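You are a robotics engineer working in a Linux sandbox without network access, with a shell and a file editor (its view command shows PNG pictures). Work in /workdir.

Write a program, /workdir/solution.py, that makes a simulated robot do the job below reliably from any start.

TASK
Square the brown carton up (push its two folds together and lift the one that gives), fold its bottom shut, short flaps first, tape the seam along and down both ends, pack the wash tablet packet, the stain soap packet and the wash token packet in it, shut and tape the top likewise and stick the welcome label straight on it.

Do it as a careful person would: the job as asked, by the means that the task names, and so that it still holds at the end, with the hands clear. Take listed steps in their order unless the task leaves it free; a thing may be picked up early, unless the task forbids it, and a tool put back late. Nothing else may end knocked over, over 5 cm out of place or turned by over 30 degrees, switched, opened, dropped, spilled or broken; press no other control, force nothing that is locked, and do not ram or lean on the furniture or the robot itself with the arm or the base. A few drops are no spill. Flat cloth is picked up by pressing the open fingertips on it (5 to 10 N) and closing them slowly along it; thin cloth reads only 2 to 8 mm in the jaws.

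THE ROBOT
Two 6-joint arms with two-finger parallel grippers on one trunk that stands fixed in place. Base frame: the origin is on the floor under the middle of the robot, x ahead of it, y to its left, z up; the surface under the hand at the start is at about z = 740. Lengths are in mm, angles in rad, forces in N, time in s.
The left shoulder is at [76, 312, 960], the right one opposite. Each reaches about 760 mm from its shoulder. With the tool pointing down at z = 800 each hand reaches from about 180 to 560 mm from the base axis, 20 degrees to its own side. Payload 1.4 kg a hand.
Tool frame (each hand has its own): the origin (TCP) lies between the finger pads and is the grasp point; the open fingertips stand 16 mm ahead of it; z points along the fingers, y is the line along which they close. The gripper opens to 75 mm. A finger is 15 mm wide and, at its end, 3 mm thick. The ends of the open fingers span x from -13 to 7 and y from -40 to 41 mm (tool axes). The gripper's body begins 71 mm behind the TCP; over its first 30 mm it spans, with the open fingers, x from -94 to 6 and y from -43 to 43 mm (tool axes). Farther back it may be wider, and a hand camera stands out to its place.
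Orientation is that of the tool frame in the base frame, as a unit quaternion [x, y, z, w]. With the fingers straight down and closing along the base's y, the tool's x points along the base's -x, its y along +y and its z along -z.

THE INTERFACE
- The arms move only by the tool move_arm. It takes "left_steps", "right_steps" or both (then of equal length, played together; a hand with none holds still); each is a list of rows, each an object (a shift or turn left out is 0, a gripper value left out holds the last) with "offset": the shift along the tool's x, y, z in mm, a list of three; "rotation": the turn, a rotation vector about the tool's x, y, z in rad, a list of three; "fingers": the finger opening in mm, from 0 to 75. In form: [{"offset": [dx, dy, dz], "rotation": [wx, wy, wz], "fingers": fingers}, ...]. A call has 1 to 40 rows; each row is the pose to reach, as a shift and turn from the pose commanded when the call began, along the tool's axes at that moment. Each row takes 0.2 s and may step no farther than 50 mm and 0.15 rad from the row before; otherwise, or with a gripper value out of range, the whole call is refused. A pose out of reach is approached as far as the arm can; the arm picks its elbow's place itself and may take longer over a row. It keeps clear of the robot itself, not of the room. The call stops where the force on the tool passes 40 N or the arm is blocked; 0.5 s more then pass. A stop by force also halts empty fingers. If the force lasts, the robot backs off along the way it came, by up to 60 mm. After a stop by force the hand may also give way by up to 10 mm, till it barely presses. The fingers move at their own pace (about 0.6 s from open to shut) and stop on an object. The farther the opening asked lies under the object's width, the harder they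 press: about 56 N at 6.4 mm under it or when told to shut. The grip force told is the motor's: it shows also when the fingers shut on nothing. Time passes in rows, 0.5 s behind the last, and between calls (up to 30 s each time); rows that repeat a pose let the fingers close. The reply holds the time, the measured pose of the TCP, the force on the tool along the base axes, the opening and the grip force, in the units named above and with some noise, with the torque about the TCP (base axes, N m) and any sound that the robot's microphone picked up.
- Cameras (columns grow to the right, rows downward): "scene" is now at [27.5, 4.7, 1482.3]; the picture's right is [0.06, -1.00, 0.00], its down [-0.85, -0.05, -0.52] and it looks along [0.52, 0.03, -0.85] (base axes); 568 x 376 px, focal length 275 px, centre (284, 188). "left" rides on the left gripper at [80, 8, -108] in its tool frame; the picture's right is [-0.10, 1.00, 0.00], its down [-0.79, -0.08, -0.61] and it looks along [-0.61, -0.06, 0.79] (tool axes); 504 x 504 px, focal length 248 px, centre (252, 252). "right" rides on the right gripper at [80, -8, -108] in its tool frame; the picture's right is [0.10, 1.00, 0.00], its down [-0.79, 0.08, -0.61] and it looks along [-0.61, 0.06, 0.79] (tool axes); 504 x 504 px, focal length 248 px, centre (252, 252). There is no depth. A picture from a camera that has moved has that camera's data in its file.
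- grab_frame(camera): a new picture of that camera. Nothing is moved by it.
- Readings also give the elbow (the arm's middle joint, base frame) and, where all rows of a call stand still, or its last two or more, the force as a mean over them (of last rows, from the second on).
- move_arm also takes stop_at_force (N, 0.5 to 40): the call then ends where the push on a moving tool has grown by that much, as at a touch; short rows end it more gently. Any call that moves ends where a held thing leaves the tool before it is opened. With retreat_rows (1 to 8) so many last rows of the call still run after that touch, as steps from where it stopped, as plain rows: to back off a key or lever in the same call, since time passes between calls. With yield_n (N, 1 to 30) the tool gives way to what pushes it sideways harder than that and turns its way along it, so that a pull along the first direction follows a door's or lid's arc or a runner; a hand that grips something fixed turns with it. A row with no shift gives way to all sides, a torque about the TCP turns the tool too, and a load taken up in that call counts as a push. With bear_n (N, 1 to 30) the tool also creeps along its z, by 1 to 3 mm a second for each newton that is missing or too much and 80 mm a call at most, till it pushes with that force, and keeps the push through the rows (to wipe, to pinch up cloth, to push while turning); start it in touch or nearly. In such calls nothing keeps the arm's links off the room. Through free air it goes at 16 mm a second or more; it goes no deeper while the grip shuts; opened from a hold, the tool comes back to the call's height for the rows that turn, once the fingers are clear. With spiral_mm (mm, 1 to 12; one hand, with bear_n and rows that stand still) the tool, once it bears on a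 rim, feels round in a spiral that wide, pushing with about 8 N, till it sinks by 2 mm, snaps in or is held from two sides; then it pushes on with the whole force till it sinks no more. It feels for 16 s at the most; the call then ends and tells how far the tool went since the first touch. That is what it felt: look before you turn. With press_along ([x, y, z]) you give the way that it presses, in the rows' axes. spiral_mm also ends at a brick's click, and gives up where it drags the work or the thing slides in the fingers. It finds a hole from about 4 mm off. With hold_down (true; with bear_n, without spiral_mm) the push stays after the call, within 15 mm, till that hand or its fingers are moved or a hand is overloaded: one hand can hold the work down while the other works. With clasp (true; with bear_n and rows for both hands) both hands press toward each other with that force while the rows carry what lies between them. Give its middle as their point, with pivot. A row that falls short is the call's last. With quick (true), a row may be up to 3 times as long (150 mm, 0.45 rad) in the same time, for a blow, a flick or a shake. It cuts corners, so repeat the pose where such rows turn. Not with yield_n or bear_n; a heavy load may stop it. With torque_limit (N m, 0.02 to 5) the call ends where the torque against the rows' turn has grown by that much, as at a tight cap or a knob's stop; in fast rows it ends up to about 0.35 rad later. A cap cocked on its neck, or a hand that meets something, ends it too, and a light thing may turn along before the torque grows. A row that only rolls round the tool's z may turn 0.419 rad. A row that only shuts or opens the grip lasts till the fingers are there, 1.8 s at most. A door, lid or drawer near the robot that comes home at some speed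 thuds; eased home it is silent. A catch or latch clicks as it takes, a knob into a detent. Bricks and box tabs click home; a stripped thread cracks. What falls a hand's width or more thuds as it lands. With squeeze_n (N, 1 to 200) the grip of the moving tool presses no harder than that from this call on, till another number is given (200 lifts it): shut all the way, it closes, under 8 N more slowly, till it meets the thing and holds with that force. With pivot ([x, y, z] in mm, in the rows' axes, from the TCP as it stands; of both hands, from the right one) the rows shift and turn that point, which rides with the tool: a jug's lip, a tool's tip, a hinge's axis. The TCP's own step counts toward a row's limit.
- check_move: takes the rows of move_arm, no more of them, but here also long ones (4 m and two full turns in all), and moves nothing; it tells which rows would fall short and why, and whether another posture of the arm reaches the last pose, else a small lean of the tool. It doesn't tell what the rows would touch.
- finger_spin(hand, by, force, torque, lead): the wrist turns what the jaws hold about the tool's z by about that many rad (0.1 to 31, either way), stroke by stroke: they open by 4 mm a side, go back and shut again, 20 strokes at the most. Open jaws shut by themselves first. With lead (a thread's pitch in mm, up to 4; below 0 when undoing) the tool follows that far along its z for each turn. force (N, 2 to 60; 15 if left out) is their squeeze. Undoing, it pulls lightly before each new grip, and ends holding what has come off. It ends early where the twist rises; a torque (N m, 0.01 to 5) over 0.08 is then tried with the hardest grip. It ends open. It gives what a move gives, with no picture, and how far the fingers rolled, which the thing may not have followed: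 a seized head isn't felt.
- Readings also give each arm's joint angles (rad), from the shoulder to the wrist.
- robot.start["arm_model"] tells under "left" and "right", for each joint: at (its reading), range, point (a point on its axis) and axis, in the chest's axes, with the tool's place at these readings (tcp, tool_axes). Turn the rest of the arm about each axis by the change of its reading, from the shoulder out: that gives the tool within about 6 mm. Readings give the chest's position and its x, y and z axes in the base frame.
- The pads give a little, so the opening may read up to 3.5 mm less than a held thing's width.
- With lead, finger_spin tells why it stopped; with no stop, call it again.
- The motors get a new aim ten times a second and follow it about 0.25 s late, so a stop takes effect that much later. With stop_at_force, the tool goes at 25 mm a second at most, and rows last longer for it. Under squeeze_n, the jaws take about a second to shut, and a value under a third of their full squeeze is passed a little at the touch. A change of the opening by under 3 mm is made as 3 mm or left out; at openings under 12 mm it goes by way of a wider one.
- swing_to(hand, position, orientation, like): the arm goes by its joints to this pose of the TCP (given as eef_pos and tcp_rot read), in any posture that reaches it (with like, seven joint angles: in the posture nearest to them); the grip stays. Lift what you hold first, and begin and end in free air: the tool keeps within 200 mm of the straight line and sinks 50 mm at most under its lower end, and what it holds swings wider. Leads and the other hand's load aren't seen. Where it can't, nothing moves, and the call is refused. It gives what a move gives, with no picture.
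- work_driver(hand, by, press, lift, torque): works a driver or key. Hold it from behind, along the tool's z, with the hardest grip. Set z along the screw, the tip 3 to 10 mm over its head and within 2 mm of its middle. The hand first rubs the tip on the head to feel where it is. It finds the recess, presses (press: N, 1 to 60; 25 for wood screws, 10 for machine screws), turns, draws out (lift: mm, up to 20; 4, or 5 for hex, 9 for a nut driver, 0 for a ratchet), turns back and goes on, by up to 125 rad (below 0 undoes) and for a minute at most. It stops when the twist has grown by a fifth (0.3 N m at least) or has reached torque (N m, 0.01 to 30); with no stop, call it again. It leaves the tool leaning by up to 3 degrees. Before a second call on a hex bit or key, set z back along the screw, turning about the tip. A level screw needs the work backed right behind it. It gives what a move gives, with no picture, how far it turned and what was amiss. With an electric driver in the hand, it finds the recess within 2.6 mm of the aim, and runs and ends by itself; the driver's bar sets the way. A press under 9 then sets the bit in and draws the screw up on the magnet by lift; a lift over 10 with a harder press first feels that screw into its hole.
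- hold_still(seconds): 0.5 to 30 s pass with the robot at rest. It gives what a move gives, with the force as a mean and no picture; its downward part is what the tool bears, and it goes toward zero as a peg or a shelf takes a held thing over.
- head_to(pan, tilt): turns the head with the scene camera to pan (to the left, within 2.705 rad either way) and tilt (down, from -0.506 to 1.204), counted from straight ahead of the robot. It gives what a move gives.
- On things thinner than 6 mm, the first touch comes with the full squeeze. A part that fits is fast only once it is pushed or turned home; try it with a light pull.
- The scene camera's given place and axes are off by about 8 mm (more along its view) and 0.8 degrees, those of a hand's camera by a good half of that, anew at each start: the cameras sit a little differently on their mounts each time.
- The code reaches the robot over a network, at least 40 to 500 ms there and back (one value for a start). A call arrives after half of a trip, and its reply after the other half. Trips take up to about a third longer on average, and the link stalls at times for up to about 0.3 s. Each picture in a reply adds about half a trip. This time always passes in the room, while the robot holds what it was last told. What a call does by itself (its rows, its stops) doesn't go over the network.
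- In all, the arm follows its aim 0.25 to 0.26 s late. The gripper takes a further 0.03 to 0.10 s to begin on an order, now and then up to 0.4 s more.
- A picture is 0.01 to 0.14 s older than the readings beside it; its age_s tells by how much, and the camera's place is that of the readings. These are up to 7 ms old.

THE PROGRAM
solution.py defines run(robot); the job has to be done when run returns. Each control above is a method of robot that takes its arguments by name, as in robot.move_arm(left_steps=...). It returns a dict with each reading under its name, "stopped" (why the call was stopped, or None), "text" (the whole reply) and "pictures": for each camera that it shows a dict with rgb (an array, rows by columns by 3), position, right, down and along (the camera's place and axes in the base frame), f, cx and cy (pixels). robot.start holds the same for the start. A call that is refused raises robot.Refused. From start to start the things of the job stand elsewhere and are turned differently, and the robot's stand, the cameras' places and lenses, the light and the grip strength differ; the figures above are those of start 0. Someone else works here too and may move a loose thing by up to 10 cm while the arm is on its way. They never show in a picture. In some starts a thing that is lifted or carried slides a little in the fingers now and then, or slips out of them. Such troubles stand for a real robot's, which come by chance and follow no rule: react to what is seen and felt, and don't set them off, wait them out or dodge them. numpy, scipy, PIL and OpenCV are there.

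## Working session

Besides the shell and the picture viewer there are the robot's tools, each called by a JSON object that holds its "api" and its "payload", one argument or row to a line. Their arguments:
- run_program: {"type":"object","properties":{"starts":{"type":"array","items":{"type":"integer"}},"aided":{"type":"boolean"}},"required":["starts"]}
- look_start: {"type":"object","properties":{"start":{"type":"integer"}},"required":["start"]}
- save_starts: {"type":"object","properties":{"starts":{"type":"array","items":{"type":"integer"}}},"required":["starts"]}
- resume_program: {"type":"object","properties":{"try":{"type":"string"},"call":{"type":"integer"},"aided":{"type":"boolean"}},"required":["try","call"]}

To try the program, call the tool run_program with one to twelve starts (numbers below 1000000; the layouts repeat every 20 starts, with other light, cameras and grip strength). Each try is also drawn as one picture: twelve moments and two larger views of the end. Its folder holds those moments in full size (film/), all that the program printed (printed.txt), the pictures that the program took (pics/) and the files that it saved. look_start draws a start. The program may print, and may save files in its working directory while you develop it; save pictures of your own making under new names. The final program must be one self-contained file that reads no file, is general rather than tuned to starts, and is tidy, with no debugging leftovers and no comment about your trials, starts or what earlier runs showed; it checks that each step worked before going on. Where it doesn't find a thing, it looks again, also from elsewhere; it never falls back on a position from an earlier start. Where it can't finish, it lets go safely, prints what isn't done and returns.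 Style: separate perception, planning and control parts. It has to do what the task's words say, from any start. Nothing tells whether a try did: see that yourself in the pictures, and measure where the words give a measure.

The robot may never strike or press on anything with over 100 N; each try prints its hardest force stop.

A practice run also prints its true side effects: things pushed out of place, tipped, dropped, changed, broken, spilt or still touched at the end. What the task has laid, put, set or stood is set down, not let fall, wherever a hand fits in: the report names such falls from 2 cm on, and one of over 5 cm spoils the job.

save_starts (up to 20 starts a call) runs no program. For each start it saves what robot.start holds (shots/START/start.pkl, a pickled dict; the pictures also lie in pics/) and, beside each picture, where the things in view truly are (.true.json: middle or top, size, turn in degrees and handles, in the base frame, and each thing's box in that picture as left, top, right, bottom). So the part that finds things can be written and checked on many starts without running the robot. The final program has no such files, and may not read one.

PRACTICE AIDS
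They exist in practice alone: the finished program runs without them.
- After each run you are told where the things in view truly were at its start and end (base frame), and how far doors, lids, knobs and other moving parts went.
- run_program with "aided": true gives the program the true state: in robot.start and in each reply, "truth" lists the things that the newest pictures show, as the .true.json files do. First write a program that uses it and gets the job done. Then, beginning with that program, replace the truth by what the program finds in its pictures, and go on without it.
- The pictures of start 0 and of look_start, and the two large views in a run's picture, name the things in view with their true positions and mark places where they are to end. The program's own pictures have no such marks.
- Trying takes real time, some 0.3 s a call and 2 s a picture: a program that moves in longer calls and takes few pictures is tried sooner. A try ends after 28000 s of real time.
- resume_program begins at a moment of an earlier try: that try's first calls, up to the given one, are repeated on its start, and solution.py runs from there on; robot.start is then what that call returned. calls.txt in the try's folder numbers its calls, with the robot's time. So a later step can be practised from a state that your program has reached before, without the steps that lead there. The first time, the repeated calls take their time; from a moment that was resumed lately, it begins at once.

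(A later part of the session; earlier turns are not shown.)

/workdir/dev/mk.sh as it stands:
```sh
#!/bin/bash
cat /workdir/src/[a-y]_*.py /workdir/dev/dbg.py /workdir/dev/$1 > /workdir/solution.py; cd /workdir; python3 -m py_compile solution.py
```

{"api": "run_program", "payload": {
  "starts": [138,139,140,141,142,143,144,145,146,147,148,149]
}}

```text
start 138: the program ran to its end; ended at 1352 s after 772 calls; force stops 0; side effects: none; picture: runs/147_start138/film.png
truly, at the start (base frame, mm): brown carton middle [416.0, 54.0, 742.0], turned -64.0 degrees; wash tablet packet middle [472.0, 404.0, 758.0], turned 29.0 degrees; brown carton inside top [376.0, 35.0, 818.0], turned -64.0 degrees; stain soap packet middle [348.0, 387.0, 755.0], turned -90.0 degrees; wash token packet middle [355.0, 242.0, 755.0], turned 94.0 degrees; welcome label middle [584.0, -263.0, 815.0], turned -73.0 degrees; brown carton left bottom flap middle [324.0, 49.0, 748.0], turned to 0.0 degrees (shut 90.0, open 0.0); brown carton front bottom flap middle [336.0, 15.0, 742.0], turned to 0.0 degrees (shut 90.0, open 0.0); brown carton left wall middle [401.0, 86.0, 748.0], turned to 2.0 degrees (shut 90.0, open 0.0); brown carton back bottom flap middle [402.0, -119.0, 751.0], turned to 0.0 degrees (shut 90.0, open 0.0); brown carton back wall middle [481.0, -81.0, 751.0], turned to 178.0 degrees (shut 90.0, open 0.0); brown carton left top flap middle [477.0, 123.0, 748.0], turned to 0.0 degrees (shut 90.0, open 0.0); brown carton front top flap middle [496.0, 93.0, 742.0], turned to 0.0 degrees (shut 90.0, open 0.0); brown carton back top flap middle [561.0, -42.0, 751.0], turned to 0.0 degrees (shut 90.0, open 0.0)
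truly, at the end (base frame, mm): brown carton middle [384.0, 170.0, 792.0], turned 9.0 degrees; welcome label middle [391.0, 128.0, 845.0], turned -81.0 degrees; brown carton front top flap middle [390.0, 132.0, 843.0], turned to 90.4 degrees (shut 90.0, open 0.0); red tape gun middle [521.0, -474.0, 769.0], turned -26.0 degrees; brown carton left top flap middle [326.0, 85.0, 836.0], turned to 95.3 degrees (shut 90.0, open 0.0)
truly, parts that move: brown carton left bottom flap turns from 90 (shut) to 0 (open) degrees: 0 at the start, 0 to 166.9 on the way, 89.9 at the end; brown carton front bottom flap turns from 90 (shut) to 0 (open) degrees: 0 at the start, 0 to 90.4 on the way, 90 at the end; brown carton left wall turns from 90 (shut) to 0 (open) degrees: 2 at the start, 2 to 130.5 on the way, 87.4 at the end; brown carton back bottom flap turns from 90 (shut) to 0 (open) degrees: 0 at the start, 0 to 90.4 on the way, 90 at the end; brown carton back wall turns from 90 (shut) to 0 (open) degrees: 178 at the start, 49.5 to 178 on the way, 92.6 at the end; brown carton left top flap turns from 90 (shut) to 0 (open) degrees: 0 at the start, -0.3 to 167 on the way, 95.3 at the end; brown carton front top flap turns from 90 (shut) to 0 (open) degrees: 0 at the start, -2.4 to 90.5 on the way, 90.4 at the end; brown carton back top flap turns from 90 (shut) to 0 (open) degrees: 0 at the start, -2.4 to 90.4 on the way, 90.2 at the end
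Trouble (pack the stain soap packet): the stain soap packet was missed.
Done.

start 139: the program ran to its end; ended at 1318 s after 780 calls; force stops 0; side effects: none; picture: runs/147_start139/film.png
truly, at the start (base frame, mm): brown carton middle [286.0, 103.0, 742.0], turned -73.0 degrees; wash tablet packet middle [508.0, 314.0, 758.0], turned -95.0 degrees; brown carton inside top [243.0, 90.0, 818.0], turned -73.0 degrees; stain soap packet middle [339.0, 452.0, 755.0], turned 150.0 degrees; wash token packet middle [400.0, 327.0, 755.0], turned -4.0 degrees; welcome label middle [490.0, -211.0, 815.0], turned -100.0 degrees; brown carton back wall middle [330.0, -40.0, 751.0], turned to 178.0 degrees (shut 90.0, open 0.0); brown carton back bottom flap middle [246.0, -66.0, 751.0], turned to 0.0 degrees (shut 90.0, open 0.0); brown carton front bottom flap middle [201.0, 77.0, 742.0], turned to 0.0 degrees (shut 90.0, open 0.0); brown carton left wall middle [276.0, 137.0, 748.0], turned to 2.0 degrees (shut 90.0, open 0.0); brown carton left bottom flap middle [194.0, 112.0, 748.0], turned to 0.0 degrees (shut 90.0, open 0.0); brown carton back top flap middle [415.0, -13.0, 751.0], turned to 0.0 degrees (shut 90.0, open 0.0); brown carton front top flap middle [371.0, 130.0, 742.0], turned to 0.0 degrees (shut 90.0, open 0.0); brown carton left top flap middle [357.0, 162.0, 748.0], turned to 0.0 degrees (shut 90.0, open 0.0); label feeder middle [515.0, -216.0, 777.0], turned -100.0 degrees; leaflet middle [684.0, 102.0, 873.0], turned -88.0 degrees
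truly, at the end (base frame, mm): welcome label middle [398.0, 130.0, 845.0], turned -80.0 degrees; red tape gun middle [351.0, -409.0, 769.0], turned 14.0 degrees; brown carton back top flap middle [399.0, 132.0, 843.0], turned to 90.4 degrees (shut 90.0, open 0.0); brown carton back wall middle [392.0, 170.0, 792.0], turned to 92.6 degrees (shut 90.0, open 0.0); label feeder middle [515.0, -216.0, 777.0], turned -100.0 degrees; brown carton right top flap middle [336.0, 83.0, 837.0], turned to 93.7 degrees (shut 90.0, open 0.0)
truly, parts that move: brown carton back wall turns from 90 (shut) to 0 (open) degrees: 178 at the start, 45 to 178 on the way, 92.6 at the end; brown carton back bottom flap turns from 90 (shut) to 0 (open) degrees: 0 at the start, -0.4 to 90.4 on the way, 90 at the end; brown carton front bottom flap turns from 90 (shut) to 0 (open) degrees: 0 at the start, 0 to 90.4 on the way, 90.1 at the end; brown carton left wall turns from 90 (shut) to 0 (open) degrees: 2 at the start, 2 to 135 on the way, 87.4 at the end; brown carton left bottom flap turns from 90 (shut) to 0 (open) degrees: 0 at the start, 0 to 164.3 on the way, 89.7 at the end; brown carton back top flap turns from 90 (shut) to 0 (open) degrees: 0 at the start, -2.7 to 90.4 on the way, 90.4 at the end; brown carton front top flap turns from 90 (shut) to 0 (open) degrees: 0 at the start, -2.6 to 90.3 on the way, 90.2 at the end; brown carton left top flap turns from 90 (shut) to 0 (open) degrees: 0 at the start, 0 to 159.6 on the way, 90.9 at the end
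Trouble (pack the wash tablet packet): the wash tablet packet was missed.
Done.

start 140: the program ran to its end; ended at 1372 s after 760 calls; force stops 0; side effects: none; picture: runs/147_start140/film.png
truly, at the start (base frame, mm): brown carton middle [422.0, -38.0, 742.0], turned 7.0 degrees; wash tablet packet middle [613.0, 256.0, 758.0], turned -152.0 degrees; brown carton inside top [427.0, -82.0, 818.0], turned 7.0 degrees; stain soap packet middle [381.0, 224.0, 755.0], turned -80.0 degrees; wash token packet middle [487.0, 267.0, 755.0], turned -64.0 degrees; welcome label middle [566.0, -255.0, 815.0], turned -84.0 degrees; brown carton left wall middle [387.0, -42.0, 748.0], turned to 2.0 degrees (shut 90.0, open 0.0); brown carton left bottom flap middle [396.0, -126.0, 748.0], turned to 0.0 degrees (shut 90.0, open 0.0); brown carton front bottom flap middle [432.0, -126.0, 742.0], turned to 0.0 degrees (shut 90.0, open 0.0); brown carton left top flap middle [377.0, 42.0, 748.0], turned to 0.0 degrees (shut 90.0, open 0.0); brown carton front top flap middle [412.0, 50.0, 742.0], turned to 0.0 degrees (shut 90.0, open 0.0); brown carton back wall middle [571.0, -21.0, 751.0], turned to 178.0 degrees (shut 90.0, open 0.0); brown carton back bottom flap middle [581.0, -109.0, 751.0], turned to 0.0 degrees (shut 90.0, open 0.0); brown carton back top flap middle [560.0, 67.0, 751.0], turned to 0.0 degrees (shut 90.0, open 0.0); label feeder middle [592.0, -252.0, 777.0], turned -84.0 degrees; brown carton right top flap middle [596.0, 67.0, 744.0], turned to -0.0 degrees (shut 90.0, open 0.0)
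truly, at the end (base frame, mm): brown carton middle [435.0, 171.0, 792.0], turned 12.0 degrees; welcome label middle [446.0, 130.0, 845.0], turned -78.0 degrees; red tape gun middle [422.0, -511.0, 769.0], turned -5.0 degrees; brown carton front top flap middle [443.0, 134.0, 843.0], turned to 90.3 degrees (shut 90.0, open 0.0); label feeder middle [592.0, -252.0, 777.0], turned -84.0 degrees; brown carton left top flap middle [382.0, 83.0, 838.0], turned to 91.9 degrees (shut 90.0, open 0.0)
truly, parts that move: brown carton left wall turns from 90 (shut) to 0 (open) degrees: 2 at the start, 2 to 135 on the way, 87.4 at the end; brown carton left bottom flap turns from 90 (shut) to 0 (open) degrees: 0 at the start, -0.4 to 170.6 on the way, 89.9 at the end; brown carton front bottom flap turns from 90 (shut) to 0 (open) degrees: 0 at the start, -1 to 90.5 on the way, 90.1 at the end; brown carton left top flap turns from 90 (shut) to 0 (open) degrees: 0 at the start, 0 to 164.6 on the way, 91.9 at the end; brown carton front top flap turns from 90 (shut) to 0 (open) degrees: 0 at the start, -2.3 to 90.4 on the way, 90.3 at the end; brown carton back wall turns from 90 (shut) to 0 (open) degrees: 178 at the start, 45 to 178 on the way, 92.6 at the end; brown carton back bottom flap turns from 90 (shut) to 0 (open) degrees: 0 at the start, -1.4 to 90.5 on the way, 90 at the end; brown carton back top flap turns from 90 (shut) to 0 (open) degrees: 0 at the start, -2.3 to 90.3 on the way, 90.1 at the end
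Done.

start 141: the program ran to its end; ended at 1386 s after 776 calls; force stops 0; side effects: none; picture: runs/147_start141/film.png
truly, at the start (base frame, mm): brown carton middle [287.0, 55.0, 742.0], turned -76.0 degrees; wash tablet packet middle [471.0, 342.0, 758.0], turned 126.0 degrees; brown carton inside top [244.0, 44.0, 818.0], turned -76.0 degrees; stain soap packet middle [250.0, 331.0, 755.0], turned -26.0 degrees; wash token packet middle [440.0, 140.0, 755.0], turned 70.0 degrees; welcome label middle [464.0, -340.0, 815.0], turned -85.0 degrees; brown carton back bottom flap middle [238.0, -112.0, 751.0], turned to 0.0 degrees (shut 90.0, open 0.0); brown carton back wall middle [324.0, -90.0, 751.0], turned to 178.0 degrees (shut 90.0, open 0.0); brown carton front bottom flap middle [201.0, 33.0, 742.0], turned to 0.0 degrees (shut 90.0, open 0.0); brown carton back top flap middle [410.0, -68.0, 751.0], turned to 0.0 degrees (shut 90.0, open 0.0); brown carton left bottom flap middle [196.0, 68.0, 748.0], turned to 0.0 degrees (shut 90.0, open 0.0); brown carton left wall middle [278.0, 89.0, 748.0], turned to 2.0 degrees (shut 90.0, open 0.0); brown carton front top flap middle [373.0, 77.0, 742.0], turned to 0.0 degrees (shut 90.0, open 0.0); brown carton left top flap middle [360.0, 110.0, 748.0], turned to 0.0 degrees (shut 90.0, open 0.0); label feeder middle [490.0, -338.0, 777.0], turned -85.0 degrees; leaflet middle [664.0, 40.0, 873.0], turned -94.0 degrees
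truly, at the end (base frame, mm): brown carton middle [477.0, 113.0, 792.0], turned -76.0 degrees; welcome label middle [375.0, 81.0, 845.0], turned 13.0 degrees; label feeder middle [490.0, -338.0, 777.0], turned -85.0 degrees; red tape gun middle [434.0, -518.0, 769.0], turned -7.0 degrees; brown carton left top flap middle [387.0, 165.0, 836.0], turned to 95.2 degrees (shut 90.0, open 0.0); brown carton left wall middle [376.0, 201.0, 792.0], turned to 87.4 degrees (shut 90.0, open 0.0); brown carton front top flap middle [439.0, 105.0, 843.0], turned to 90.3 degrees (shut 90.0, open 0.0); brown carton back top flap middle [366.0, 80.0, 843.0], turned to 90.3 degrees (shut 90.0, open 0.0)
truly, parts that move: brown carton back bottom flap turns from 90 (shut) to 0 (open) degrees: 0 at the start, -1 to 90.5 on the way, 90 at the end; brown carton back wall turns from 90 (shut) to 0 (open) degrees: 178 at the start, 45 to 178 on the way, 92.6 at the end; brown carton front bottom flap turns from 90 (shut) to 0 (open) degrees: 0 at the start, 0 to 90.5 on the way, 90.1 at the end; brown carton back top flap turns from 90 (shut) to 0 (open) degrees: 0 at the start, -1.9 to 90.4 on the way, 90.3 at the end; brown carton left bottom flap turns from 90 (shut) to 0 (open) degrees: 0 at the start, -0.1 to 168.3 on the way, 89.9 at the end; brown carton left wall turns from 90 (shut) to 0 (open) degrees: 2 at the start, 2 to 135 on the way, 87.4 at the end; brown carton front top flap turns from 90 (shut) to 0 (open) degrees: 0 at the start, -2.1 to 90.5 on the way, 90.3 at the end; brown carton left top flap turns from 90 (shut) to 0 (open) degrees: 0 at the start, 0 to 163.9 on the way, 95.2 at the end
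Done.

start 142: the program ran to its end; ended at 1477 s after 738 calls; force stops 0; side effects: none; picture: runs/147_start142/film.png
truly, at the start (base frame, mm): brown carton middle [334.0, 103.0, 742.0], turned -88.0 degrees; wash tablet packet middle [406.0, 318.0, 758.0], turned 73.0 degrees; brown carton inside top [289.0, 102.0, 818.0], turned -88.0 degrees; stain soap packet middle [351.0, 425.0, 755.0], turned -156.0 degrees; wash token packet middle [246.0, 266.0, 755.0], turned -65.0 degrees; welcome label middle [516.0, -228.0, 815.0], turned -92.0 degrees; brown carton back bottom flap middle [249.0, -49.0, 751.0], turned to 0.0 degrees (shut 90.0, open 0.0); brown carton back wall middle [338.0, -47.0, 751.0], turned to 178.0 degrees (shut 90.0, open 0.0); brown carton front bottom flap middle [245.0, 101.0, 742.0], turned to 0.0 degrees (shut 90.0, open 0.0); brown carton back top flap middle [427.0, -44.0, 751.0], turned to 0.0 degrees (shut 90.0, open 0.0); brown carton left bottom flap middle [248.0, 136.0, 748.0], turned to 0.0 degrees (shut 90.0, open 0.0); brown carton left wall middle [333.0, 138.0, 748.0], turned to 2.0 degrees (shut 90.0, open 0.0); brown carton front top flap middle [422.0, 106.0, 742.0], turned to 0.0 degrees (shut 90.0, open 0.0); brown carton left top flap middle [417.0, 141.0, 748.0], turned to 0.0 degrees (shut 90.0, open 0.0); label feeder middle [542.0, -229.0, 777.0], turned -92.0 degrees; leaflet middle [645.0, 157.0, 873.0], turned -80.0 degrees
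truly, at the end (base frame, mm): brown carton middle [385.0, 112.0, 792.0], turned 1.0 degrees; welcome label middle [385.0, 73.0, 845.0], turned -89.0 degrees; red tape gun middle [473.0, -407.0, 769.0], turned -2.0 degrees; label feeder middle [542.0, -229.0, 777.0], turned -92.0 degrees; brown carton front top flap middle [385.0, 74.0, 843.0], turned to 90.4 degrees (shut 90.0, open 0.0)
truly, parts that move: brown carton back bottom flap turns from 90 (shut) to 0 (open) degrees: 0 at the start, 0 to 90.4 on the way, 90 at the end; brown carton back wall turns from 90 (shut) to 0 (open) degrees: 178 at the start, 45 to 178 on the way, 92.6 at the end; brown carton front bottom flap turns from 90 (shut) to 0 (open) degrees: 0 at the start, -0.6 to 90.5 on the way, 90 at the end; brown carton back top flap turns from 90 (shut) to 0 (open) degrees: 0 at the start, -2.8 to 90.4 on the way, 90.3 at the end; brown carton left bottom flap turns from 90 (shut) to 0 (open) degrees: 0 at the start, -0.1 to 165.4 on the way, 89.7 at the end; brown carton left wall turns from 90 (shut) to 0 (open) degrees: 2 at the start, 2 to 135 on the way, 87.4 at the end; brown carton front top flap turns from 90 (shut) to 0 (open) degrees: 0 at the start, -2.1 to 90.5 on the way, 90.4 at the end; brown carton left top flap turns from 90 (shut) to 0 (open) degrees: 0 at the start, -0.2 to 163.6 on the way, 95 at the end
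Done.

start 143: the program ran to its end; ended at 1587 s after 797 calls; force stops 0; side effects: none; picture: runs/147_start143/film.png
truly, at the start (base frame, mm): brown carton middle [343.0, 122.0, 742.0], turned -92.0 degrees; wash tablet packet middle [589.0, 393.0, 758.0], turned 78.0 degrees; brown carton inside top [298.0, 124.0, 818.0], turned -92.0 degrees; stain soap packet middle [597.0, 152.0, 755.0], turned -116.0 degrees; wash token packet middle [431.0, 313.0, 755.0], turned -158.0 degrees; welcome label middle [426.0, -238.0, 815.0], turned -89.0 degrees; red tape gun middle [397.0, -412.0, 769.0], turned -12.0 degrees; brown carton left wall middle [344.0, 157.0, 748.0], turned to 2.0 degrees (shut 90.0, open 0.0); brown carton left bottom flap middle [259.0, 160.0, 748.0], turned to 0.0 degrees (shut 90.0, open 0.0); brown carton front bottom flap middle [254.0, 125.0, 742.0], turned to 0.0 degrees (shut 90.0, open 0.0); label feeder middle [452.0, -238.0, 777.0], turned -89.0 degrees; brown carton left top flap middle [429.0, 155.0, 748.0], turned to 0.0 degrees (shut 90.0, open 0.0); brown carton front top flap middle [431.0, 119.0, 742.0], turned to 0.0 degrees (shut 90.0, open 0.0); brown carton back wall middle [338.0, -28.0, 751.0], turned to 178.0 degrees (shut 90.0, open 0.0); brown carton back bottom flap middle [249.0, -25.0, 751.0], turned to 0.0 degrees (shut 90.0, open 0.0); brown carton right wall middle [337.0, -63.0, 744.0], turned to 2.0 degrees (shut 90.0, open 0.0)
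truly, at the end (base frame, mm): brown carton middle [403.0, 168.0, 792.0], turned 11.0 degrees; welcome label middle [414.0, 130.0, 845.0], turned -80.0 degrees; red tape gun middle [398.0, -413.0, 769.0], turned -12.0 degrees; label feeder middle [452.0, -238.0, 777.0], turned -89.0 degrees; brown carton front top flap middle [410.0, 131.0, 843.0], turned to 90.4 degrees (shut 90.0, open 0.0); brown carton left top flap middle [347.0, 82.0, 835.0], turned to 96.5 degrees (shut 90.0, open 0.0)
truly, parts that move: brown carton left wall turns from 90 (shut) to 0 (open) degrees: 2 at the start, 2 to 135 on the way, 87.4 at the end; brown carton left bottom flap turns from 90 (shut) to 0 (open) degrees: 0 at the start, 0 to 166.8 on the way, 89.9 at the end; brown carton front bottom flap turns from 90 (shut) to 0 (open) degrees: 0 at the start, -0.7 to 90.5 on the way, 90 at the end; brown carton left top flap turns from 90 (shut) to 0 (open) degrees: 0 at the start, 0 to 170.3 on the way, 96.5 at the end; brown carton front top flap turns from 90 (shut) to 0 (open) degrees: 0 at the start, -1.6 to 90.5 on the way, 90.4 at the end; brown carton back wall turns from 90 (shut) to 0 (open) degrees: 178 at the start, 45 to 178 on the way, 92.6 at the end; brown carton back bottom flap turns from 90 (shut) to 0 (open) degrees: 0 at the start, -2 to 90.5 on the way, 90 at the end; brown carton right wall turns from 90 (shut) to 0 (open) degrees: 2 at the start, 2 to 135 on the way, 87.4 at the end
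Trouble (make room): the wash token packet was missed.
Done.

start 144: the program ran to its end; ended at 1406 s after 771 calls; force stops 0; side effects: none; picture: runs/147_start144/film.png
truly, at the start (base frame, mm): brown carton middle [322.0, -10.0, 742.0], turned -108.0 degrees; wash tablet packet middle [298.0, 231.0, 758.0], turned -72.0 degrees; brown carton inside top [280.0, 4.0, 818.0], turned -108.0 degrees; stain soap packet middle [359.0, 350.0, 755.0], turned 21.0 degrees; wash token packet middle [541.0, 126.0, 755.0], turned -7.0 degrees; welcome label middle [517.0, -298.0, 815.0], turned -104.0 degrees; brown carton back wall middle [276.0, -153.0, 751.0], turned to 178.0 degrees (shut 90.0, open 0.0); brown carton back bottom flap middle [191.0, -125.0, 751.0], turned to 0.0 degrees (shut 90.0, open 0.0); brown carton front bottom flap middle [238.0, 17.0, 742.0], turned to 0.0 degrees (shut 90.0, open 0.0); brown carton left wall middle [333.0, 23.0, 748.0], turned to 2.0 degrees (shut 90.0, open 0.0); brown carton left bottom flap middle [252.0, 50.0, 748.0], turned to 0.0 degrees (shut 90.0, open 0.0); brown carton back top flap middle [360.0, -180.0, 751.0], turned to 0.0 degrees (shut 90.0, open 0.0); brown carton front top flap middle [407.0, -38.0, 742.0], turned to 0.0 degrees (shut 90.0, open 0.0); brown carton left top flap middle [414.0, -3.0, 748.0], turned to 0.0 degrees (shut 90.0, open 0.0); label feeder middle [542.0, -305.0, 777.0], turned -104.0 degrees; leaflet middle [711.0, 16.0, 873.0], turned -89.0 degrees
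truly, at the end (base frame, mm): brown carton middle [425.0, 172.0, 792.0], turned 12.0 degrees; welcome label middle [434.0, 131.0, 845.0], turned -78.0 degrees; red tape gun middle [347.0, -520.0, 769.0], turned 3.0 degrees; label feeder middle [542.0, -305.0, 777.0], turned -104.0 degrees; brown carton front top flap middle [432.0, 135.0, 843.0], turned to 90.4 degrees (shut 90.0, open 0.0); brown carton left top flap middle [371.0, 84.0, 835.0], turned to 96.5 degrees (shut 90.0, open 0.0)
truly, parts that move: brown carton back wall turns from 90 (shut) to 0 (open) degrees: 178 at the start, 45 to 178 on the way, 92.6 at the end; brown carton back bottom flap turns from 90 (shut) to 0 (open) degrees: 0 at the start, -2.7 to 90.5 on the way, 90 at the end; brown carton front bottom flap turns from 90 (shut) to 0 (open) degrees: 0 at the start, -0.7 to 90.5 on the way, 90 at the end; brown carton left wall turns from 90 (shut) to 0 (open) degrees: 2 at the start, 2 to 135 on the way, 87.4 at the end; brown carton left bottom flap turns from 90 (shut) to 0 (open) degrees: 0 at the start, -0.4 to 166 on the way, 89.9 at the end; brown carton back top flap turns from 90 (shut) to 0 (open) degrees: 0 at the start, -2.5 to 90.4 on the way, 90.3 at the end; brown carton front top flap turns from 90 (shut) to 0 (open) degrees: 0 at the start, -2.6 to 90.5 on the way, 90.4 at the end; brown carton left top flap turns from 90 (shut) to 0 (open) degrees: 0 at the start, -1.9 to 166.9 on the way, 96.5 at the end
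Done.

start 145: the program ran to its end; ended at 1363 s after 795 calls; force stops 0; side effects: none; picture: runs/147_start145/film.png
truly, at the start (base frame, mm): brown carton middle [345.0, 70.0, 742.0], turned -90.0 degrees; wash tablet packet middle [429.0, 314.0, 758.0], turned -83.0 degrees; brown carton inside top [300.0, 70.0, 818.0], turned -90.0 degrees; stain soap packet middle [321.0, 269.0, 755.0], turned 101.0 degrees; wash token packet middle [545.0, 335.0, 755.0], turned 8.0 degrees; welcome label middle [440.0, -285.0, 815.0], turned -90.0 degrees; brown carton back bottom flap middle [256.0, -80.0, 751.0], turned to 0.0 degrees (shut 90.0, open 0.0); brown carton back wall middle [345.0, -80.0, 751.0], turned to 178.0 degrees (shut 90.0, open 0.0); brown carton front bottom flap middle [256.0, 70.0, 742.0], turned to 0.0 degrees (shut 90.0, open 0.0); brown carton left bottom flap middle [260.0, 105.0, 748.0], turned to 0.0 degrees (shut 90.0, open 0.0); brown carton left wall middle [345.0, 105.0, 748.0], turned to 2.0 degrees (shut 90.0, open 0.0); brown carton back top flap middle [434.0, -80.0, 751.0], turned to 0.0 degrees (shut 90.0, open 0.0); brown carton front top flap middle [434.0, 70.0, 742.0], turned to 0.0 degrees (shut 90.0, open 0.0); brown carton left top flap middle [430.0, 105.0, 748.0], turned to 0.0 degrees (shut 90.0, open 0.0); label feeder middle [466.0, -285.0, 777.0], turned -90.0 degrees; leaflet middle [684.0, 50.0, 873.0], turned -90.0 degrees
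truly, at the end (base frame, mm): brown carton middle [377.0, 147.0, 792.0], turned 1.0 degrees; welcome label middle [377.0, 105.0, 845.0], turned -90.0 degrees; red tape gun middle [352.0, -438.0, 769.0], turned -2.0 degrees; label feeder middle [466.0, -285.0, 777.0], turned -90.0 degrees; brown carton front top flap middle [378.0, 109.0, 843.0], turned to 90.4 degrees (shut 90.0, open 0.0)
truly, parts that move: brown carton back bottom flap turns from 90 (shut) to 0 (open) degrees: 0 at the start, -0.5 to 90.4 on the way, 90 at the end; brown carton back wall turns from 90 (shut) to 0 (open) degrees: 178 at the start, 45 to 178 on the way, 92.6 at the end; brown carton front bottom flap turns from 90 (shut) to 0 (open) degrees: 0 at the start, -0.8 to 90.5 on the way, 90.1 at the end; brown carton left bottom flap turns from 90 (shut) to 0 (open) degrees: 0 at the start, -0.4 to 164.3 on the way, 89.7 at the end; brown carton left wall turns from 90 (shut) to 0 (open) degrees: 2 at the start, 2 to 135 on the way, 87.4 at the end; brown carton back top flap turns from 90 (shut) to 0 (open) degrees: 0 at the start, -1.7 to 90.4 on the way, 90.3 at the end; brown carton front top flap turns from 90 (shut) to 0 (open) degrees: 0 at the start, -2.6 to 90.5 on the way, 90.4 at the end; brown carton left top flap turns from 90 (shut) to 0 (open) degrees: 0 at the start, -0.2 to 166.7 on the way, 95 at the end
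Done.

start 146: the program ran to its end; ended at 1514 s after 789 calls; force stops 0; side effects: none; picture: runs/147_start146/film.png
truly, at the start (base frame, mm): brown carton middle [282.0, 65.0, 742.0], turned -63.0 degrees; wash tablet packet middle [458.0, 297.0, 758.0], turned -94.0 degrees; brown carton inside top [242.0, 45.0, 818.0], turned -63.0 degrees; stain soap packet middle [273.0, 295.0, 755.0], turned -131.0 degrees; wash token packet middle [517.0, 146.0, 755.0], turned -36.0 degrees; welcome label middle [402.0, -262.0, 815.0], turned -114.0 degrees; brown carton back bottom flap middle [270.0, -108.0, 751.0], turned to 0.0 degrees (shut 90.0, open 0.0); brown carton back wall middle [349.0, -69.0, 751.0], turned to 178.0 degrees (shut 90.0, open 0.0); brown carton left top flap middle [342.0, 135.0, 748.0], turned to 0.0 degrees (shut 90.0, open 0.0); brown carton front bottom flap middle [202.0, 25.0, 742.0], turned to 0.0 degrees (shut 90.0, open 0.0); brown carton left bottom flap middle [190.0, 59.0, 748.0], turned to 0.0 degrees (shut 90.0, open 0.0); brown carton left wall middle [266.0, 97.0, 748.0], turned to 2.0 degrees (shut 90.0, open 0.0); brown carton front top flap middle [361.0, 105.0, 742.0], turned to 0.0 degrees (shut 90.0, open 0.0); brown carton back top flap middle [428.0, -29.0, 751.0], turned to 0.0 degrees (shut 90.0, open 0.0); label feeder middle [426.0, -272.0, 777.0], turned -114.0 degrees; leaflet middle [722.0, 91.0, 873.0], turned -93.0 degrees
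truly, at the end (base frame, mm): brown carton middle [384.0, 201.0, 792.0], turned 11.0 degrees; welcome label middle [389.0, 163.0, 845.0], turned -79.0 degrees; red tape gun middle [412.0, -443.0, 769.0], turned 0.0 degrees; label feeder middle [426.0, -272.0, 777.0], turned -114.0 degrees; brown carton front top flap middle [391.0, 163.0, 843.0], turned to 90.4 degrees (shut 90.0, open 0.0); brown carton left top flap middle [329.0, 113.0, 835.0], turned to 96.5 degrees (shut 90.0, open 0.0); brown carton back top flap middle [413.0, 89.0, 843.0], turned to 90.2 degrees (shut 90.0, open 0.0)
truly, parts that move: brown carton back bottom flap turns from 90 (shut) to 0 (open) degrees: 0 at the start, -2.8 to 90.5 on the way, 90 at the end; brown carton back wall turns from 90 (shut) to 0 (open) degrees: 178 at the start, 49.6 to 178 on the way, 92.6 at the end; brown carton left top flap turns from 90 (shut) to 0 (open) degrees: 0 at the start, 0 to 165.8 on the way, 96.5 at the end; brown carton front bottom flap turns from 90 (shut) to 0 (open) degrees: 0 at the start, 0 to 90.5 on the way, 90 at the end; brown carton left bottom flap turns from 90 (shut) to 0 (open) degrees: 0 at the start, -0.1 to 166.1 on the way, 89.9 at the end; brown carton left wall turns from 90 (shut) to 0 (open) degrees: 2 at the start, 2 to 130.4 on the way, 87.4 at the end; brown carton front top flap turns from 90 (shut) to 0 (open) degrees: 0 at the start, -2.4 to 90.5 on the way, 90.4 at the end; brown carton back top flap turns from 90 (shut) to 0 (open) degrees: 0 at the start, -2.4 to 90.4 on the way, 90.2 at the end
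Done.

start 147: the program ran to its end; ended at 1369 s after 760 calls; force stops 0; side effects: none; picture: runs/147_start147/film.png
truly, at the start (base frame, mm): brown carton middle [390.0, 8.0, 742.0], turned -74.0 degrees; wash tablet packet middle [590.0, 48.0, 758.0], turned -78.0 degrees; brown carton inside top [347.0, -4.0, 818.0], turned -74.0 degrees; stain soap packet middle [366.0, 242.0, 755.0], turned -95.0 degrees; wash token packet middle [494.0, 202.0, 755.0], turned 11.0 degrees; welcome label middle [596.0, -309.0, 815.0], turned -103.0 degrees; brown carton back bottom flap middle [346.0, -161.0, 751.0], turned to 0.0 degrees (shut 90.0, open 0.0); brown carton back wall middle [431.0, -136.0, 751.0], turned to 178.0 degrees (shut 90.0, open 0.0); brown carton front bottom flap middle [305.0, -16.0, 742.0], turned to 0.0 degrees (shut 90.0, open 0.0); brown carton left wall middle [381.0, 42.0, 748.0], turned to 2.0 degrees (shut 90.0, open 0.0); brown carton left bottom flap middle [299.0, 18.0, 748.0], turned to 0.0 degrees (shut 90.0, open 0.0); brown carton left top flap middle [462.0, 65.0, 748.0], turned to 0.0 degrees (shut 90.0, open 0.0); brown carton front top flap middle [476.0, 32.0, 742.0], turned to 0.0 degrees (shut 90.0, open 0.0); brown carton back top flap middle [517.0, -112.0, 751.0], turned to 0.0 degrees (shut 90.0, open 0.0); label feeder middle [622.0, -315.0, 777.0], turned -103.0 degrees; leaflet middle [749.0, 22.0, 873.0], turned -90.0 degrees
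truly, at the end (base frame, mm): brown carton middle [374.0, 169.0, 792.0], turned 10.0 degrees; welcome label middle [381.0, 128.0, 845.0], turned -80.0 degrees; red tape gun middle [453.0, -512.0, 769.0], turned 3.0 degrees; brown carton front top flap middle [380.0, 132.0, 843.0], turned to 90.4 degrees (shut 90.0, open 0.0); label feeder middle [622.0, -315.0, 777.0], turned -103.0 degrees; brown carton left top flap middle [317.0, 83.0, 835.0], turned to 96.3 degrees (shut 90.0, open 0.0)
truly, parts that move: brown carton back bottom flap turns from 90 (shut) to 0 (open) degrees: 0 at the start, -2.5 to 90.5 on the way, 90 at the end; brown carton back wall turns from 90 (shut) to 0 (open) degrees: 178 at the start, 45 to 178 on the way, 92.6 at the end; brown carton front bottom flap turns from 90 (shut) to 0 (open) degrees: 0 at the start, -0.5 to 90.5 on the way, 90.1 at the end; brown carton left wall turns from 90 (shut) to 0 (open) degrees: 2 at the start, 2 to 135 on the way, 87.4 at the end; brown carton left bottom flap turns from 90 (shut) to 0 (open) degrees: 0 at the start, -0.3 to 167.8 on the way, 89.9 at the end; brown carton left top flap turns from 90 (shut) to 0 (open) degrees: 0 at the start, 0 to 166.2 on the way, 96.3 at the end; brown carton front top flap turns from 90 (shut) to 0 (open) degrees: 0 at the start, -2.4 to 90.5 on the way, 90.4 at the end; brown carton back top flap turns from 90 (shut) to 0 (open) degrees: 0 at the start, -2.4 to 90.4 on the way, 90.2 at the end
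Done.

start 148: the program ran to its end; ended at 1223 s after 742 calls; force stops 0; side effects: none; picture: runs/147_start148/film.png
truly, at the start (base frame, mm): brown carton middle [476.0, 97.0, 742.0], turned -90.0 degrees; wash tablet packet middle [575.0, 414.0, 758.0], turned -31.0 degrees; brown carton inside top [431.0, 97.0, 818.0], turned -90.0 degrees; stain soap packet middle [348.0, 355.0, 755.0], turned 94.0 degrees; wash token packet middle [683.0, 122.0, 755.0], turned -36.0 degrees; brown carton back bottom flap middle [387.0, -53.0, 751.0], turned to 0.0 degrees (shut 90.0, open 0.0); brown carton left bottom flap middle [391.0, 132.0, 748.0], turned to 0.0 degrees (shut 90.0, open 0.0); brown carton left wall middle [476.0, 132.0, 748.0], turned to 2.0 degrees (shut 90.0, open 0.0); brown carton front bottom flap middle [387.0, 97.0, 742.0], turned to 0.0 degrees (shut 90.0, open 0.0); brown carton back wall middle [476.0, -53.0, 751.0], turned to 178.0 degrees (shut 90.0, open 0.0); brown carton left top flap middle [561.0, 132.0, 748.0], turned to 0.0 degrees (shut 90.0, open 0.0); brown carton front top flap middle [565.0, 97.0, 742.0], turned to 0.0 degrees (shut 90.0, open 0.0); brown carton back top flap middle [564.0, -53.0, 751.0], turned to 0.0 degrees (shut 90.0, open 0.0); label feeder middle [616.0, -235.0, 777.0], turned -90.0 degrees
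truly, at the end (base frame, mm): welcome label middle [436.0, 112.0, 845.0], turned -79.0 degrees; red tape gun middle [505.0, -390.0, 769.0], turned -2.0 degrees; brown carton back top flap middle [437.0, 114.0, 843.0], turned to 90.4 degrees (shut 90.0, open 0.0); brown carton back wall middle [429.0, 152.0, 792.0], turned to 92.6 degrees (shut 90.0, open 0.0); brown carton right top flap middle [374.0, 64.0, 836.0], turned to 94.2 degrees (shut 90.0, open 0.0)
truly, parts that move: brown carton back bottom flap turns from 90 (shut) to 0 (open) degrees: 0 at the start, -1.5 to 90.5 on the way, 90 at the end; brown carton left bottom flap turns from 90 (shut) to 0 (open) degrees: 0 at the start, -0.6 to 166.7 on the way, 89.7 at the end; brown carton left wall turns from 90 (shut) to 0 (open) degrees: 2 at the start, 2 to 127.3 on the way, 87.4 at the end; brown carton front bottom flap turns from 90 (shut) to 0 (open) degrees: 0 at the start, -1.5 to 90.4 on the way, 90 at the end; brown carton back wall turns from 90 (shut) to 0 (open) degrees: 178 at the start, 52.7 to 178 on the way, 92.6 at the end; brown carton left top flap turns from 90 (shut) to 0 (open) degrees: 0 at the start, -1 to 163.9 on the way, 91.9 at the end; brown carton front top flap turns from 90 (shut) to 0 (open) degrees: 0 at the start, -2.1 to 90.4 on the way, 90.2 at the end; brown carton back top flap turns from 90 (shut) to 0 (open) degrees: 0 at the start, -1.6 to 90.4 on the way, 90.4 at the end
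Done.

start 149: the program ran to its end; ended at 1499 s after 743 calls; force stops 0; side effects: none; picture: runs/147_start149/film.png
truly, at the start (base frame, mm): brown carton middle [343.0, 38.0, 742.0], turned -77.0 degrees; wash tablet packet middle [454.0, 390.0, 758.0], turned 51.0 degrees; brown carton inside top [299.0, 29.0, 818.0], turned -77.0 degrees; stain soap packet middle [581.0, 218.0, 755.0], turned -74.0 degrees; wash token packet middle [429.0, 257.0, 755.0], turned 173.0 degrees; welcome label middle [575.0, -240.0, 815.0], turned -100.0 degrees; brown carton back wall middle [376.0, -108.0, 751.0], turned to 178.0 degrees (shut 90.0, open 0.0); brown carton back bottom flap middle [289.0, -127.0, 751.0], turned to 0.0 degrees (shut 90.0, open 0.0); brown carton back top flap middle [462.0, -88.0, 751.0], turned to 0.0 degrees (shut 90.0, open 0.0); brown carton front bottom flap middle [256.0, 19.0, 742.0], turned to 0.0 degrees (shut 90.0, open 0.0); brown carton left bottom flap middle [252.0, 54.0, 748.0], turned to 0.0 degrees (shut 90.0, open 0.0); brown carton left wall middle [335.0, 73.0, 748.0], turned to 2.0 degrees (shut 90.0, open 0.0); brown carton left top flap middle [418.0, 91.0, 748.0], turned to 0.0 degrees (shut 90.0, open 0.0); brown carton front top flap middle [429.0, 58.0, 742.0], turned to 0.0 degrees (shut 90.0, open 0.0); label feeder middle [601.0, -245.0, 777.0], turned -100.0 degrees
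truly, at the end (base frame, mm): welcome label middle [388.0, 132.0, 845.0], turned -80.0 degrees; red tape gun middle [451.0, -471.0, 769.0], turned -16.0 degrees; brown carton back top flap middle [388.0, 135.0, 843.0], turned to 90.4 degrees (shut 90.0, open 0.0); brown carton back wall middle [381.0, 173.0, 792.0], turned to 92.6 degrees (shut 90.0, open 0.0); label feeder middle [601.0, -245.0, 777.0], turned -100.0 degrees; brown carton right top flap middle [326.0, 86.0, 835.0], turned to 95.6 degrees (shut 90.0, open 0.0)
truly, parts that move: brown carton back wall turns from 90 (shut) to 0 (open) degrees: 178 at the start, 49.4 to 178 on the way, 92.6 at the end; brown carton back bottom flap turns from 90 (shut) to 0 (open) degrees: 0 at the start, -3.2 to 90.4 on the way, 90 at the end; brown carton back top flap turns from 90 (shut) to 0 (open) degrees: 0 at the start, -2 to 90.5 on the way, 90.4 at the end; brown carton front bottom flap turns from 90 (shut) to 0 (open) degrees: 0 at the start, -0.8 to 90.4 on the way, 90 at the end; brown carton left bottom flap turns from 90 (shut) to 0 (open) degrees: 0 at the start, 0 to 164.4 on the way, 89.7 at the end; brown carton left wall turns from 90 (shut) to 0 (open) degrees: 2 at the start, 2 to 130.6 on the way, 87.4 at the end; brown carton left top flap turns from 90 (shut) to 0 (open) degrees: 0 at the start, -0.1 to 166.8 on the way, 93.2 at the end; brown carton front top flap turns from 90 (shut) to 0 (open) degrees: 0 at the start, -2.5 to 90.4 on the way, 90.1 at the end
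Trouble (tape the top): a move ended early: stopped in row 7 (right hand): the held thing left the tool; the commanded pose is now the measured one.
Done.
```

```bash
cd /workdir/dev; cat sheet.py; python3 sheet.py 147
```

```text
import cv2,glob,sys,os,numpy as np
def row(d):
    F=sorted(glob.glob(d+'/pics/*.png'),key=lambda s:int(os.path.basename(s).split('_')[0]))
    calls=[int(l.split()[0]) for l in open(d+'/calls.txt') if 'grab_frame' in l]; F=F[-len(calls):]
    kind=''.join(os.path.basename(f).split('_')[1][0] for f in F)
    import re
    gaps=[i+1 for i in range(len(calls)-1) if calls[i+1]-calls[i]>45]
    pack=max((m for m in re.finditer('[sl]+',kind) if m.start()>gaps[0]),key=lambda m:m[0].count('l'))
    k=pack.start()+pack[0].rindex('lss')
    first=[g for g in gaps if g<pack.start()][-1]
    a=kind.index('slr',first)
    def crop(f):
        I=cv2.imread(f); return cv2.resize(I[95:275,170:400],(384,300),interpolation=cv2.INTER_CUBIC)
    hand=cv2.resize(np.clip((cv2.imread(F[k])[20:340,90:410]/255.)**.6*255,0,255).astype('uint8'),(300,300),interpolation=cv2.INTER_AREA)
    R=np.hstack([crop(F[a]),hand,crop(F[kind.rindex('s')])])
    cv2.putText(R,d.split('start')[-1],(4,22),0,.8,(0,255,255),2); return cv2.resize(R,None,fx=.72,fy=.72,interpolation=cv2.INTER_AREA)
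R=[row(d) for d in sorted(glob.glob('/workdir/runs/%s_start*'%sys.argv[1]),key=lambda d:int(d.split('start')[-1])) if d.split('start')[-1] not in sys.argv[2:]]
R+=[R[0]*0]*(len(R)%2)
cv2.imwrite('/tmp/a.png',np.vstack([np.hstack(R[i:i+2]) for i in range(0,len(R),2)]))
```

View /tmp/a.png

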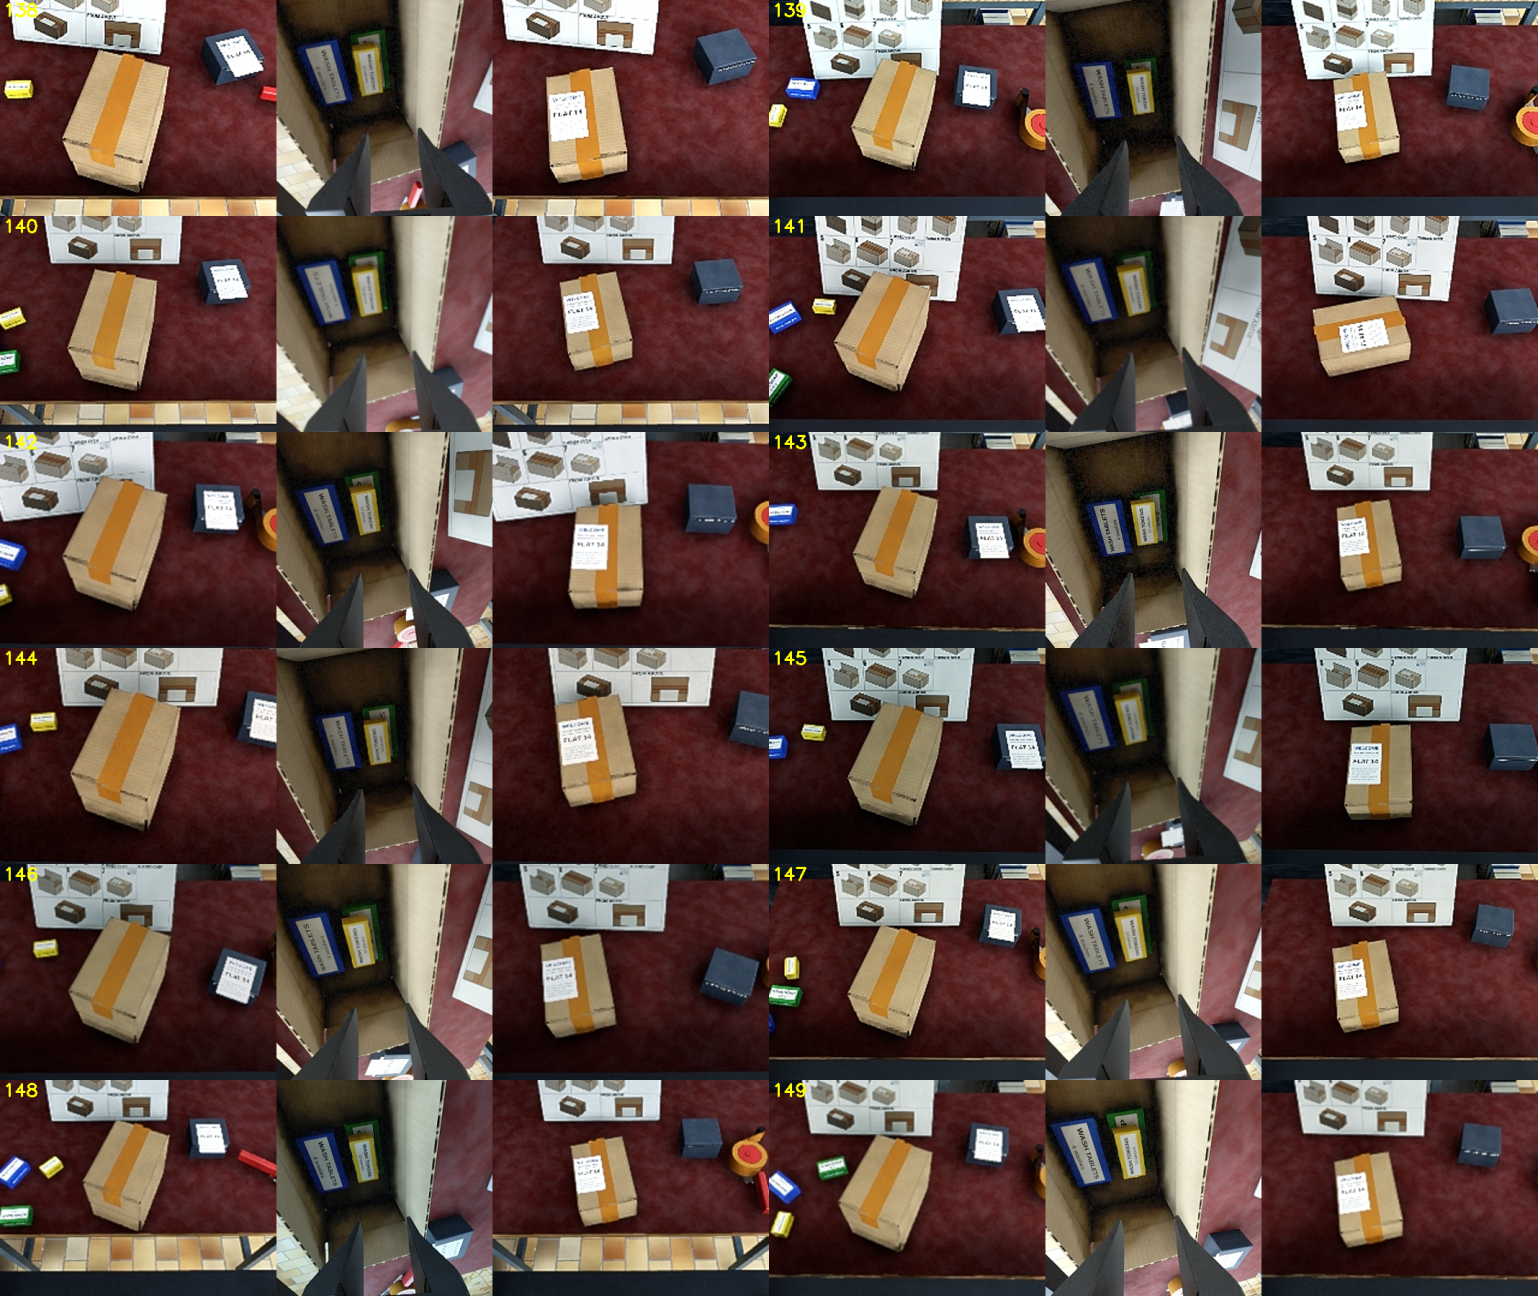

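```bash
cd /workdir/dev; cat extra.py | head -120; cat go.sh; cat e_tip.py | head -40; ls ../runs/147_start139 ../runs/147_start139/film; tail -5 ../runs/147_start139/calls.txt
```

```text
def peek(job,arm,target,frm,dist=250):
    """look at a point of the carton (lane frame) from about a direction"""
    lane=facing_ahead(job.scene.poses[job.carton])@job.carton.middle()@LANE; t=carry(lane,target); d=lane[:3,:3]@unit(frm)
    q=np.random.default_rng(1).uniform(JOINT_LOW+.15,JOINT_HIGH-.15,(150000,6)); q[:,0]=np.random.default_rng(2).uniform(-1,1.5,len(q)); q=q[joint_margin(q)>.12]
    E=arm.pose(q)@view_axis(arm); s=t-place(E); r=np.linalg.norm(s,axis=1); s=unit(s)
    c=np.arccos(np.clip(-s@d,-1,1))+np.abs(r-dist)/400+3*np.maximum(0,np.arccos((s*E[:,:3,2]).sum(1))-.3)
    o=np.argsort(c)[:600]; o=o[clearance(arm.balls(q[o]),job.scene.blocks(),arm.other.hiding())>35]
    log('peek',c[o[0]],r[o[0]],-s[o[0]]@lane[:3,:3])
    job.control.travel(arm,arm.pose(q[o[0]])); job.control.view(arm)
def ends(job):
    job.eyes.stand_back(rest_pose); job.control.view()
    for t,f in(([110,0,-20],[.5,-.8,.5]),([-110,0,-20],[-.5,-.8,.4])):
        try: peek(job,job.left,t,f)
        except Trouble as e: log('peek',e)
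def ends2(job):
    job.eyes.stand_back(rest_pose); job.control.view()
    for a,t,f in((job.right,[-110,0,-40],[-.6,.8,.5]),(job.right,[-110,0,-40],[-.8,.2,.8]),(job.left,[110,0,-40],[.6,-.7,.4])):
        try: peek(job,a,t,f,220)
        except Trouble as e: log('peek',e)
#!/bin/bash
# go.sh [number of steps] [experiment file]: development build
cd /workdir/dev; (cat extra.py $2; echo "STOP[0]=${1:-None}") > x0.py; ./mk.sh x0.py
LAST={129:(344,-24,-84),137:None,117:None}
def run(robot):
    robot=Spy(robot); st=int(os.getcwd().split('start')[-1].split('/')[0]); job=load_job('/workdir/dev/k/j%d.pkl'%st,robot)[0]; c=job.control; c.robot=robot
    c.note(robot.start); c.told={a:a.q for a in c.arms}; c.unsure=set(c.arms); job.eyes.views=[]
    job.stations=Stations(job.scene,job.arms,job.carton)
    job.scene.poses[job.carton]=job.stations.flat@shift(-40,0,0); job.carton.expect(corner=(70,10))
    for p in PACKETS: job.scene.poses.pop(p)
    job.eyes.tell_stance(flat_or_open)
    for p in PACKETS: job.eyes.update(p,job.eyes.views)
    def step():
        job.fold_bottom()
    print(job.attempt('stand',step))
../runs/147_start139:
calls.txt
film
film.png
pics
printed.txt
solution.py

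../runs/147_start139/film:
00_0s.png
01_337s.png
02_552s.png
03_700s.png
04_807s.png
05_875s.png
06_958s.png
07_1004s.png
08_1131s.png
09_1202s.png
10_1238s.png
11_1318s.png
776 1312.3 s grab_frame
777 1312.5 s grab_frame
778 1312.6 s grab_frame
779 1316.0 s move_arm
780 1318.4 s move_arm
```

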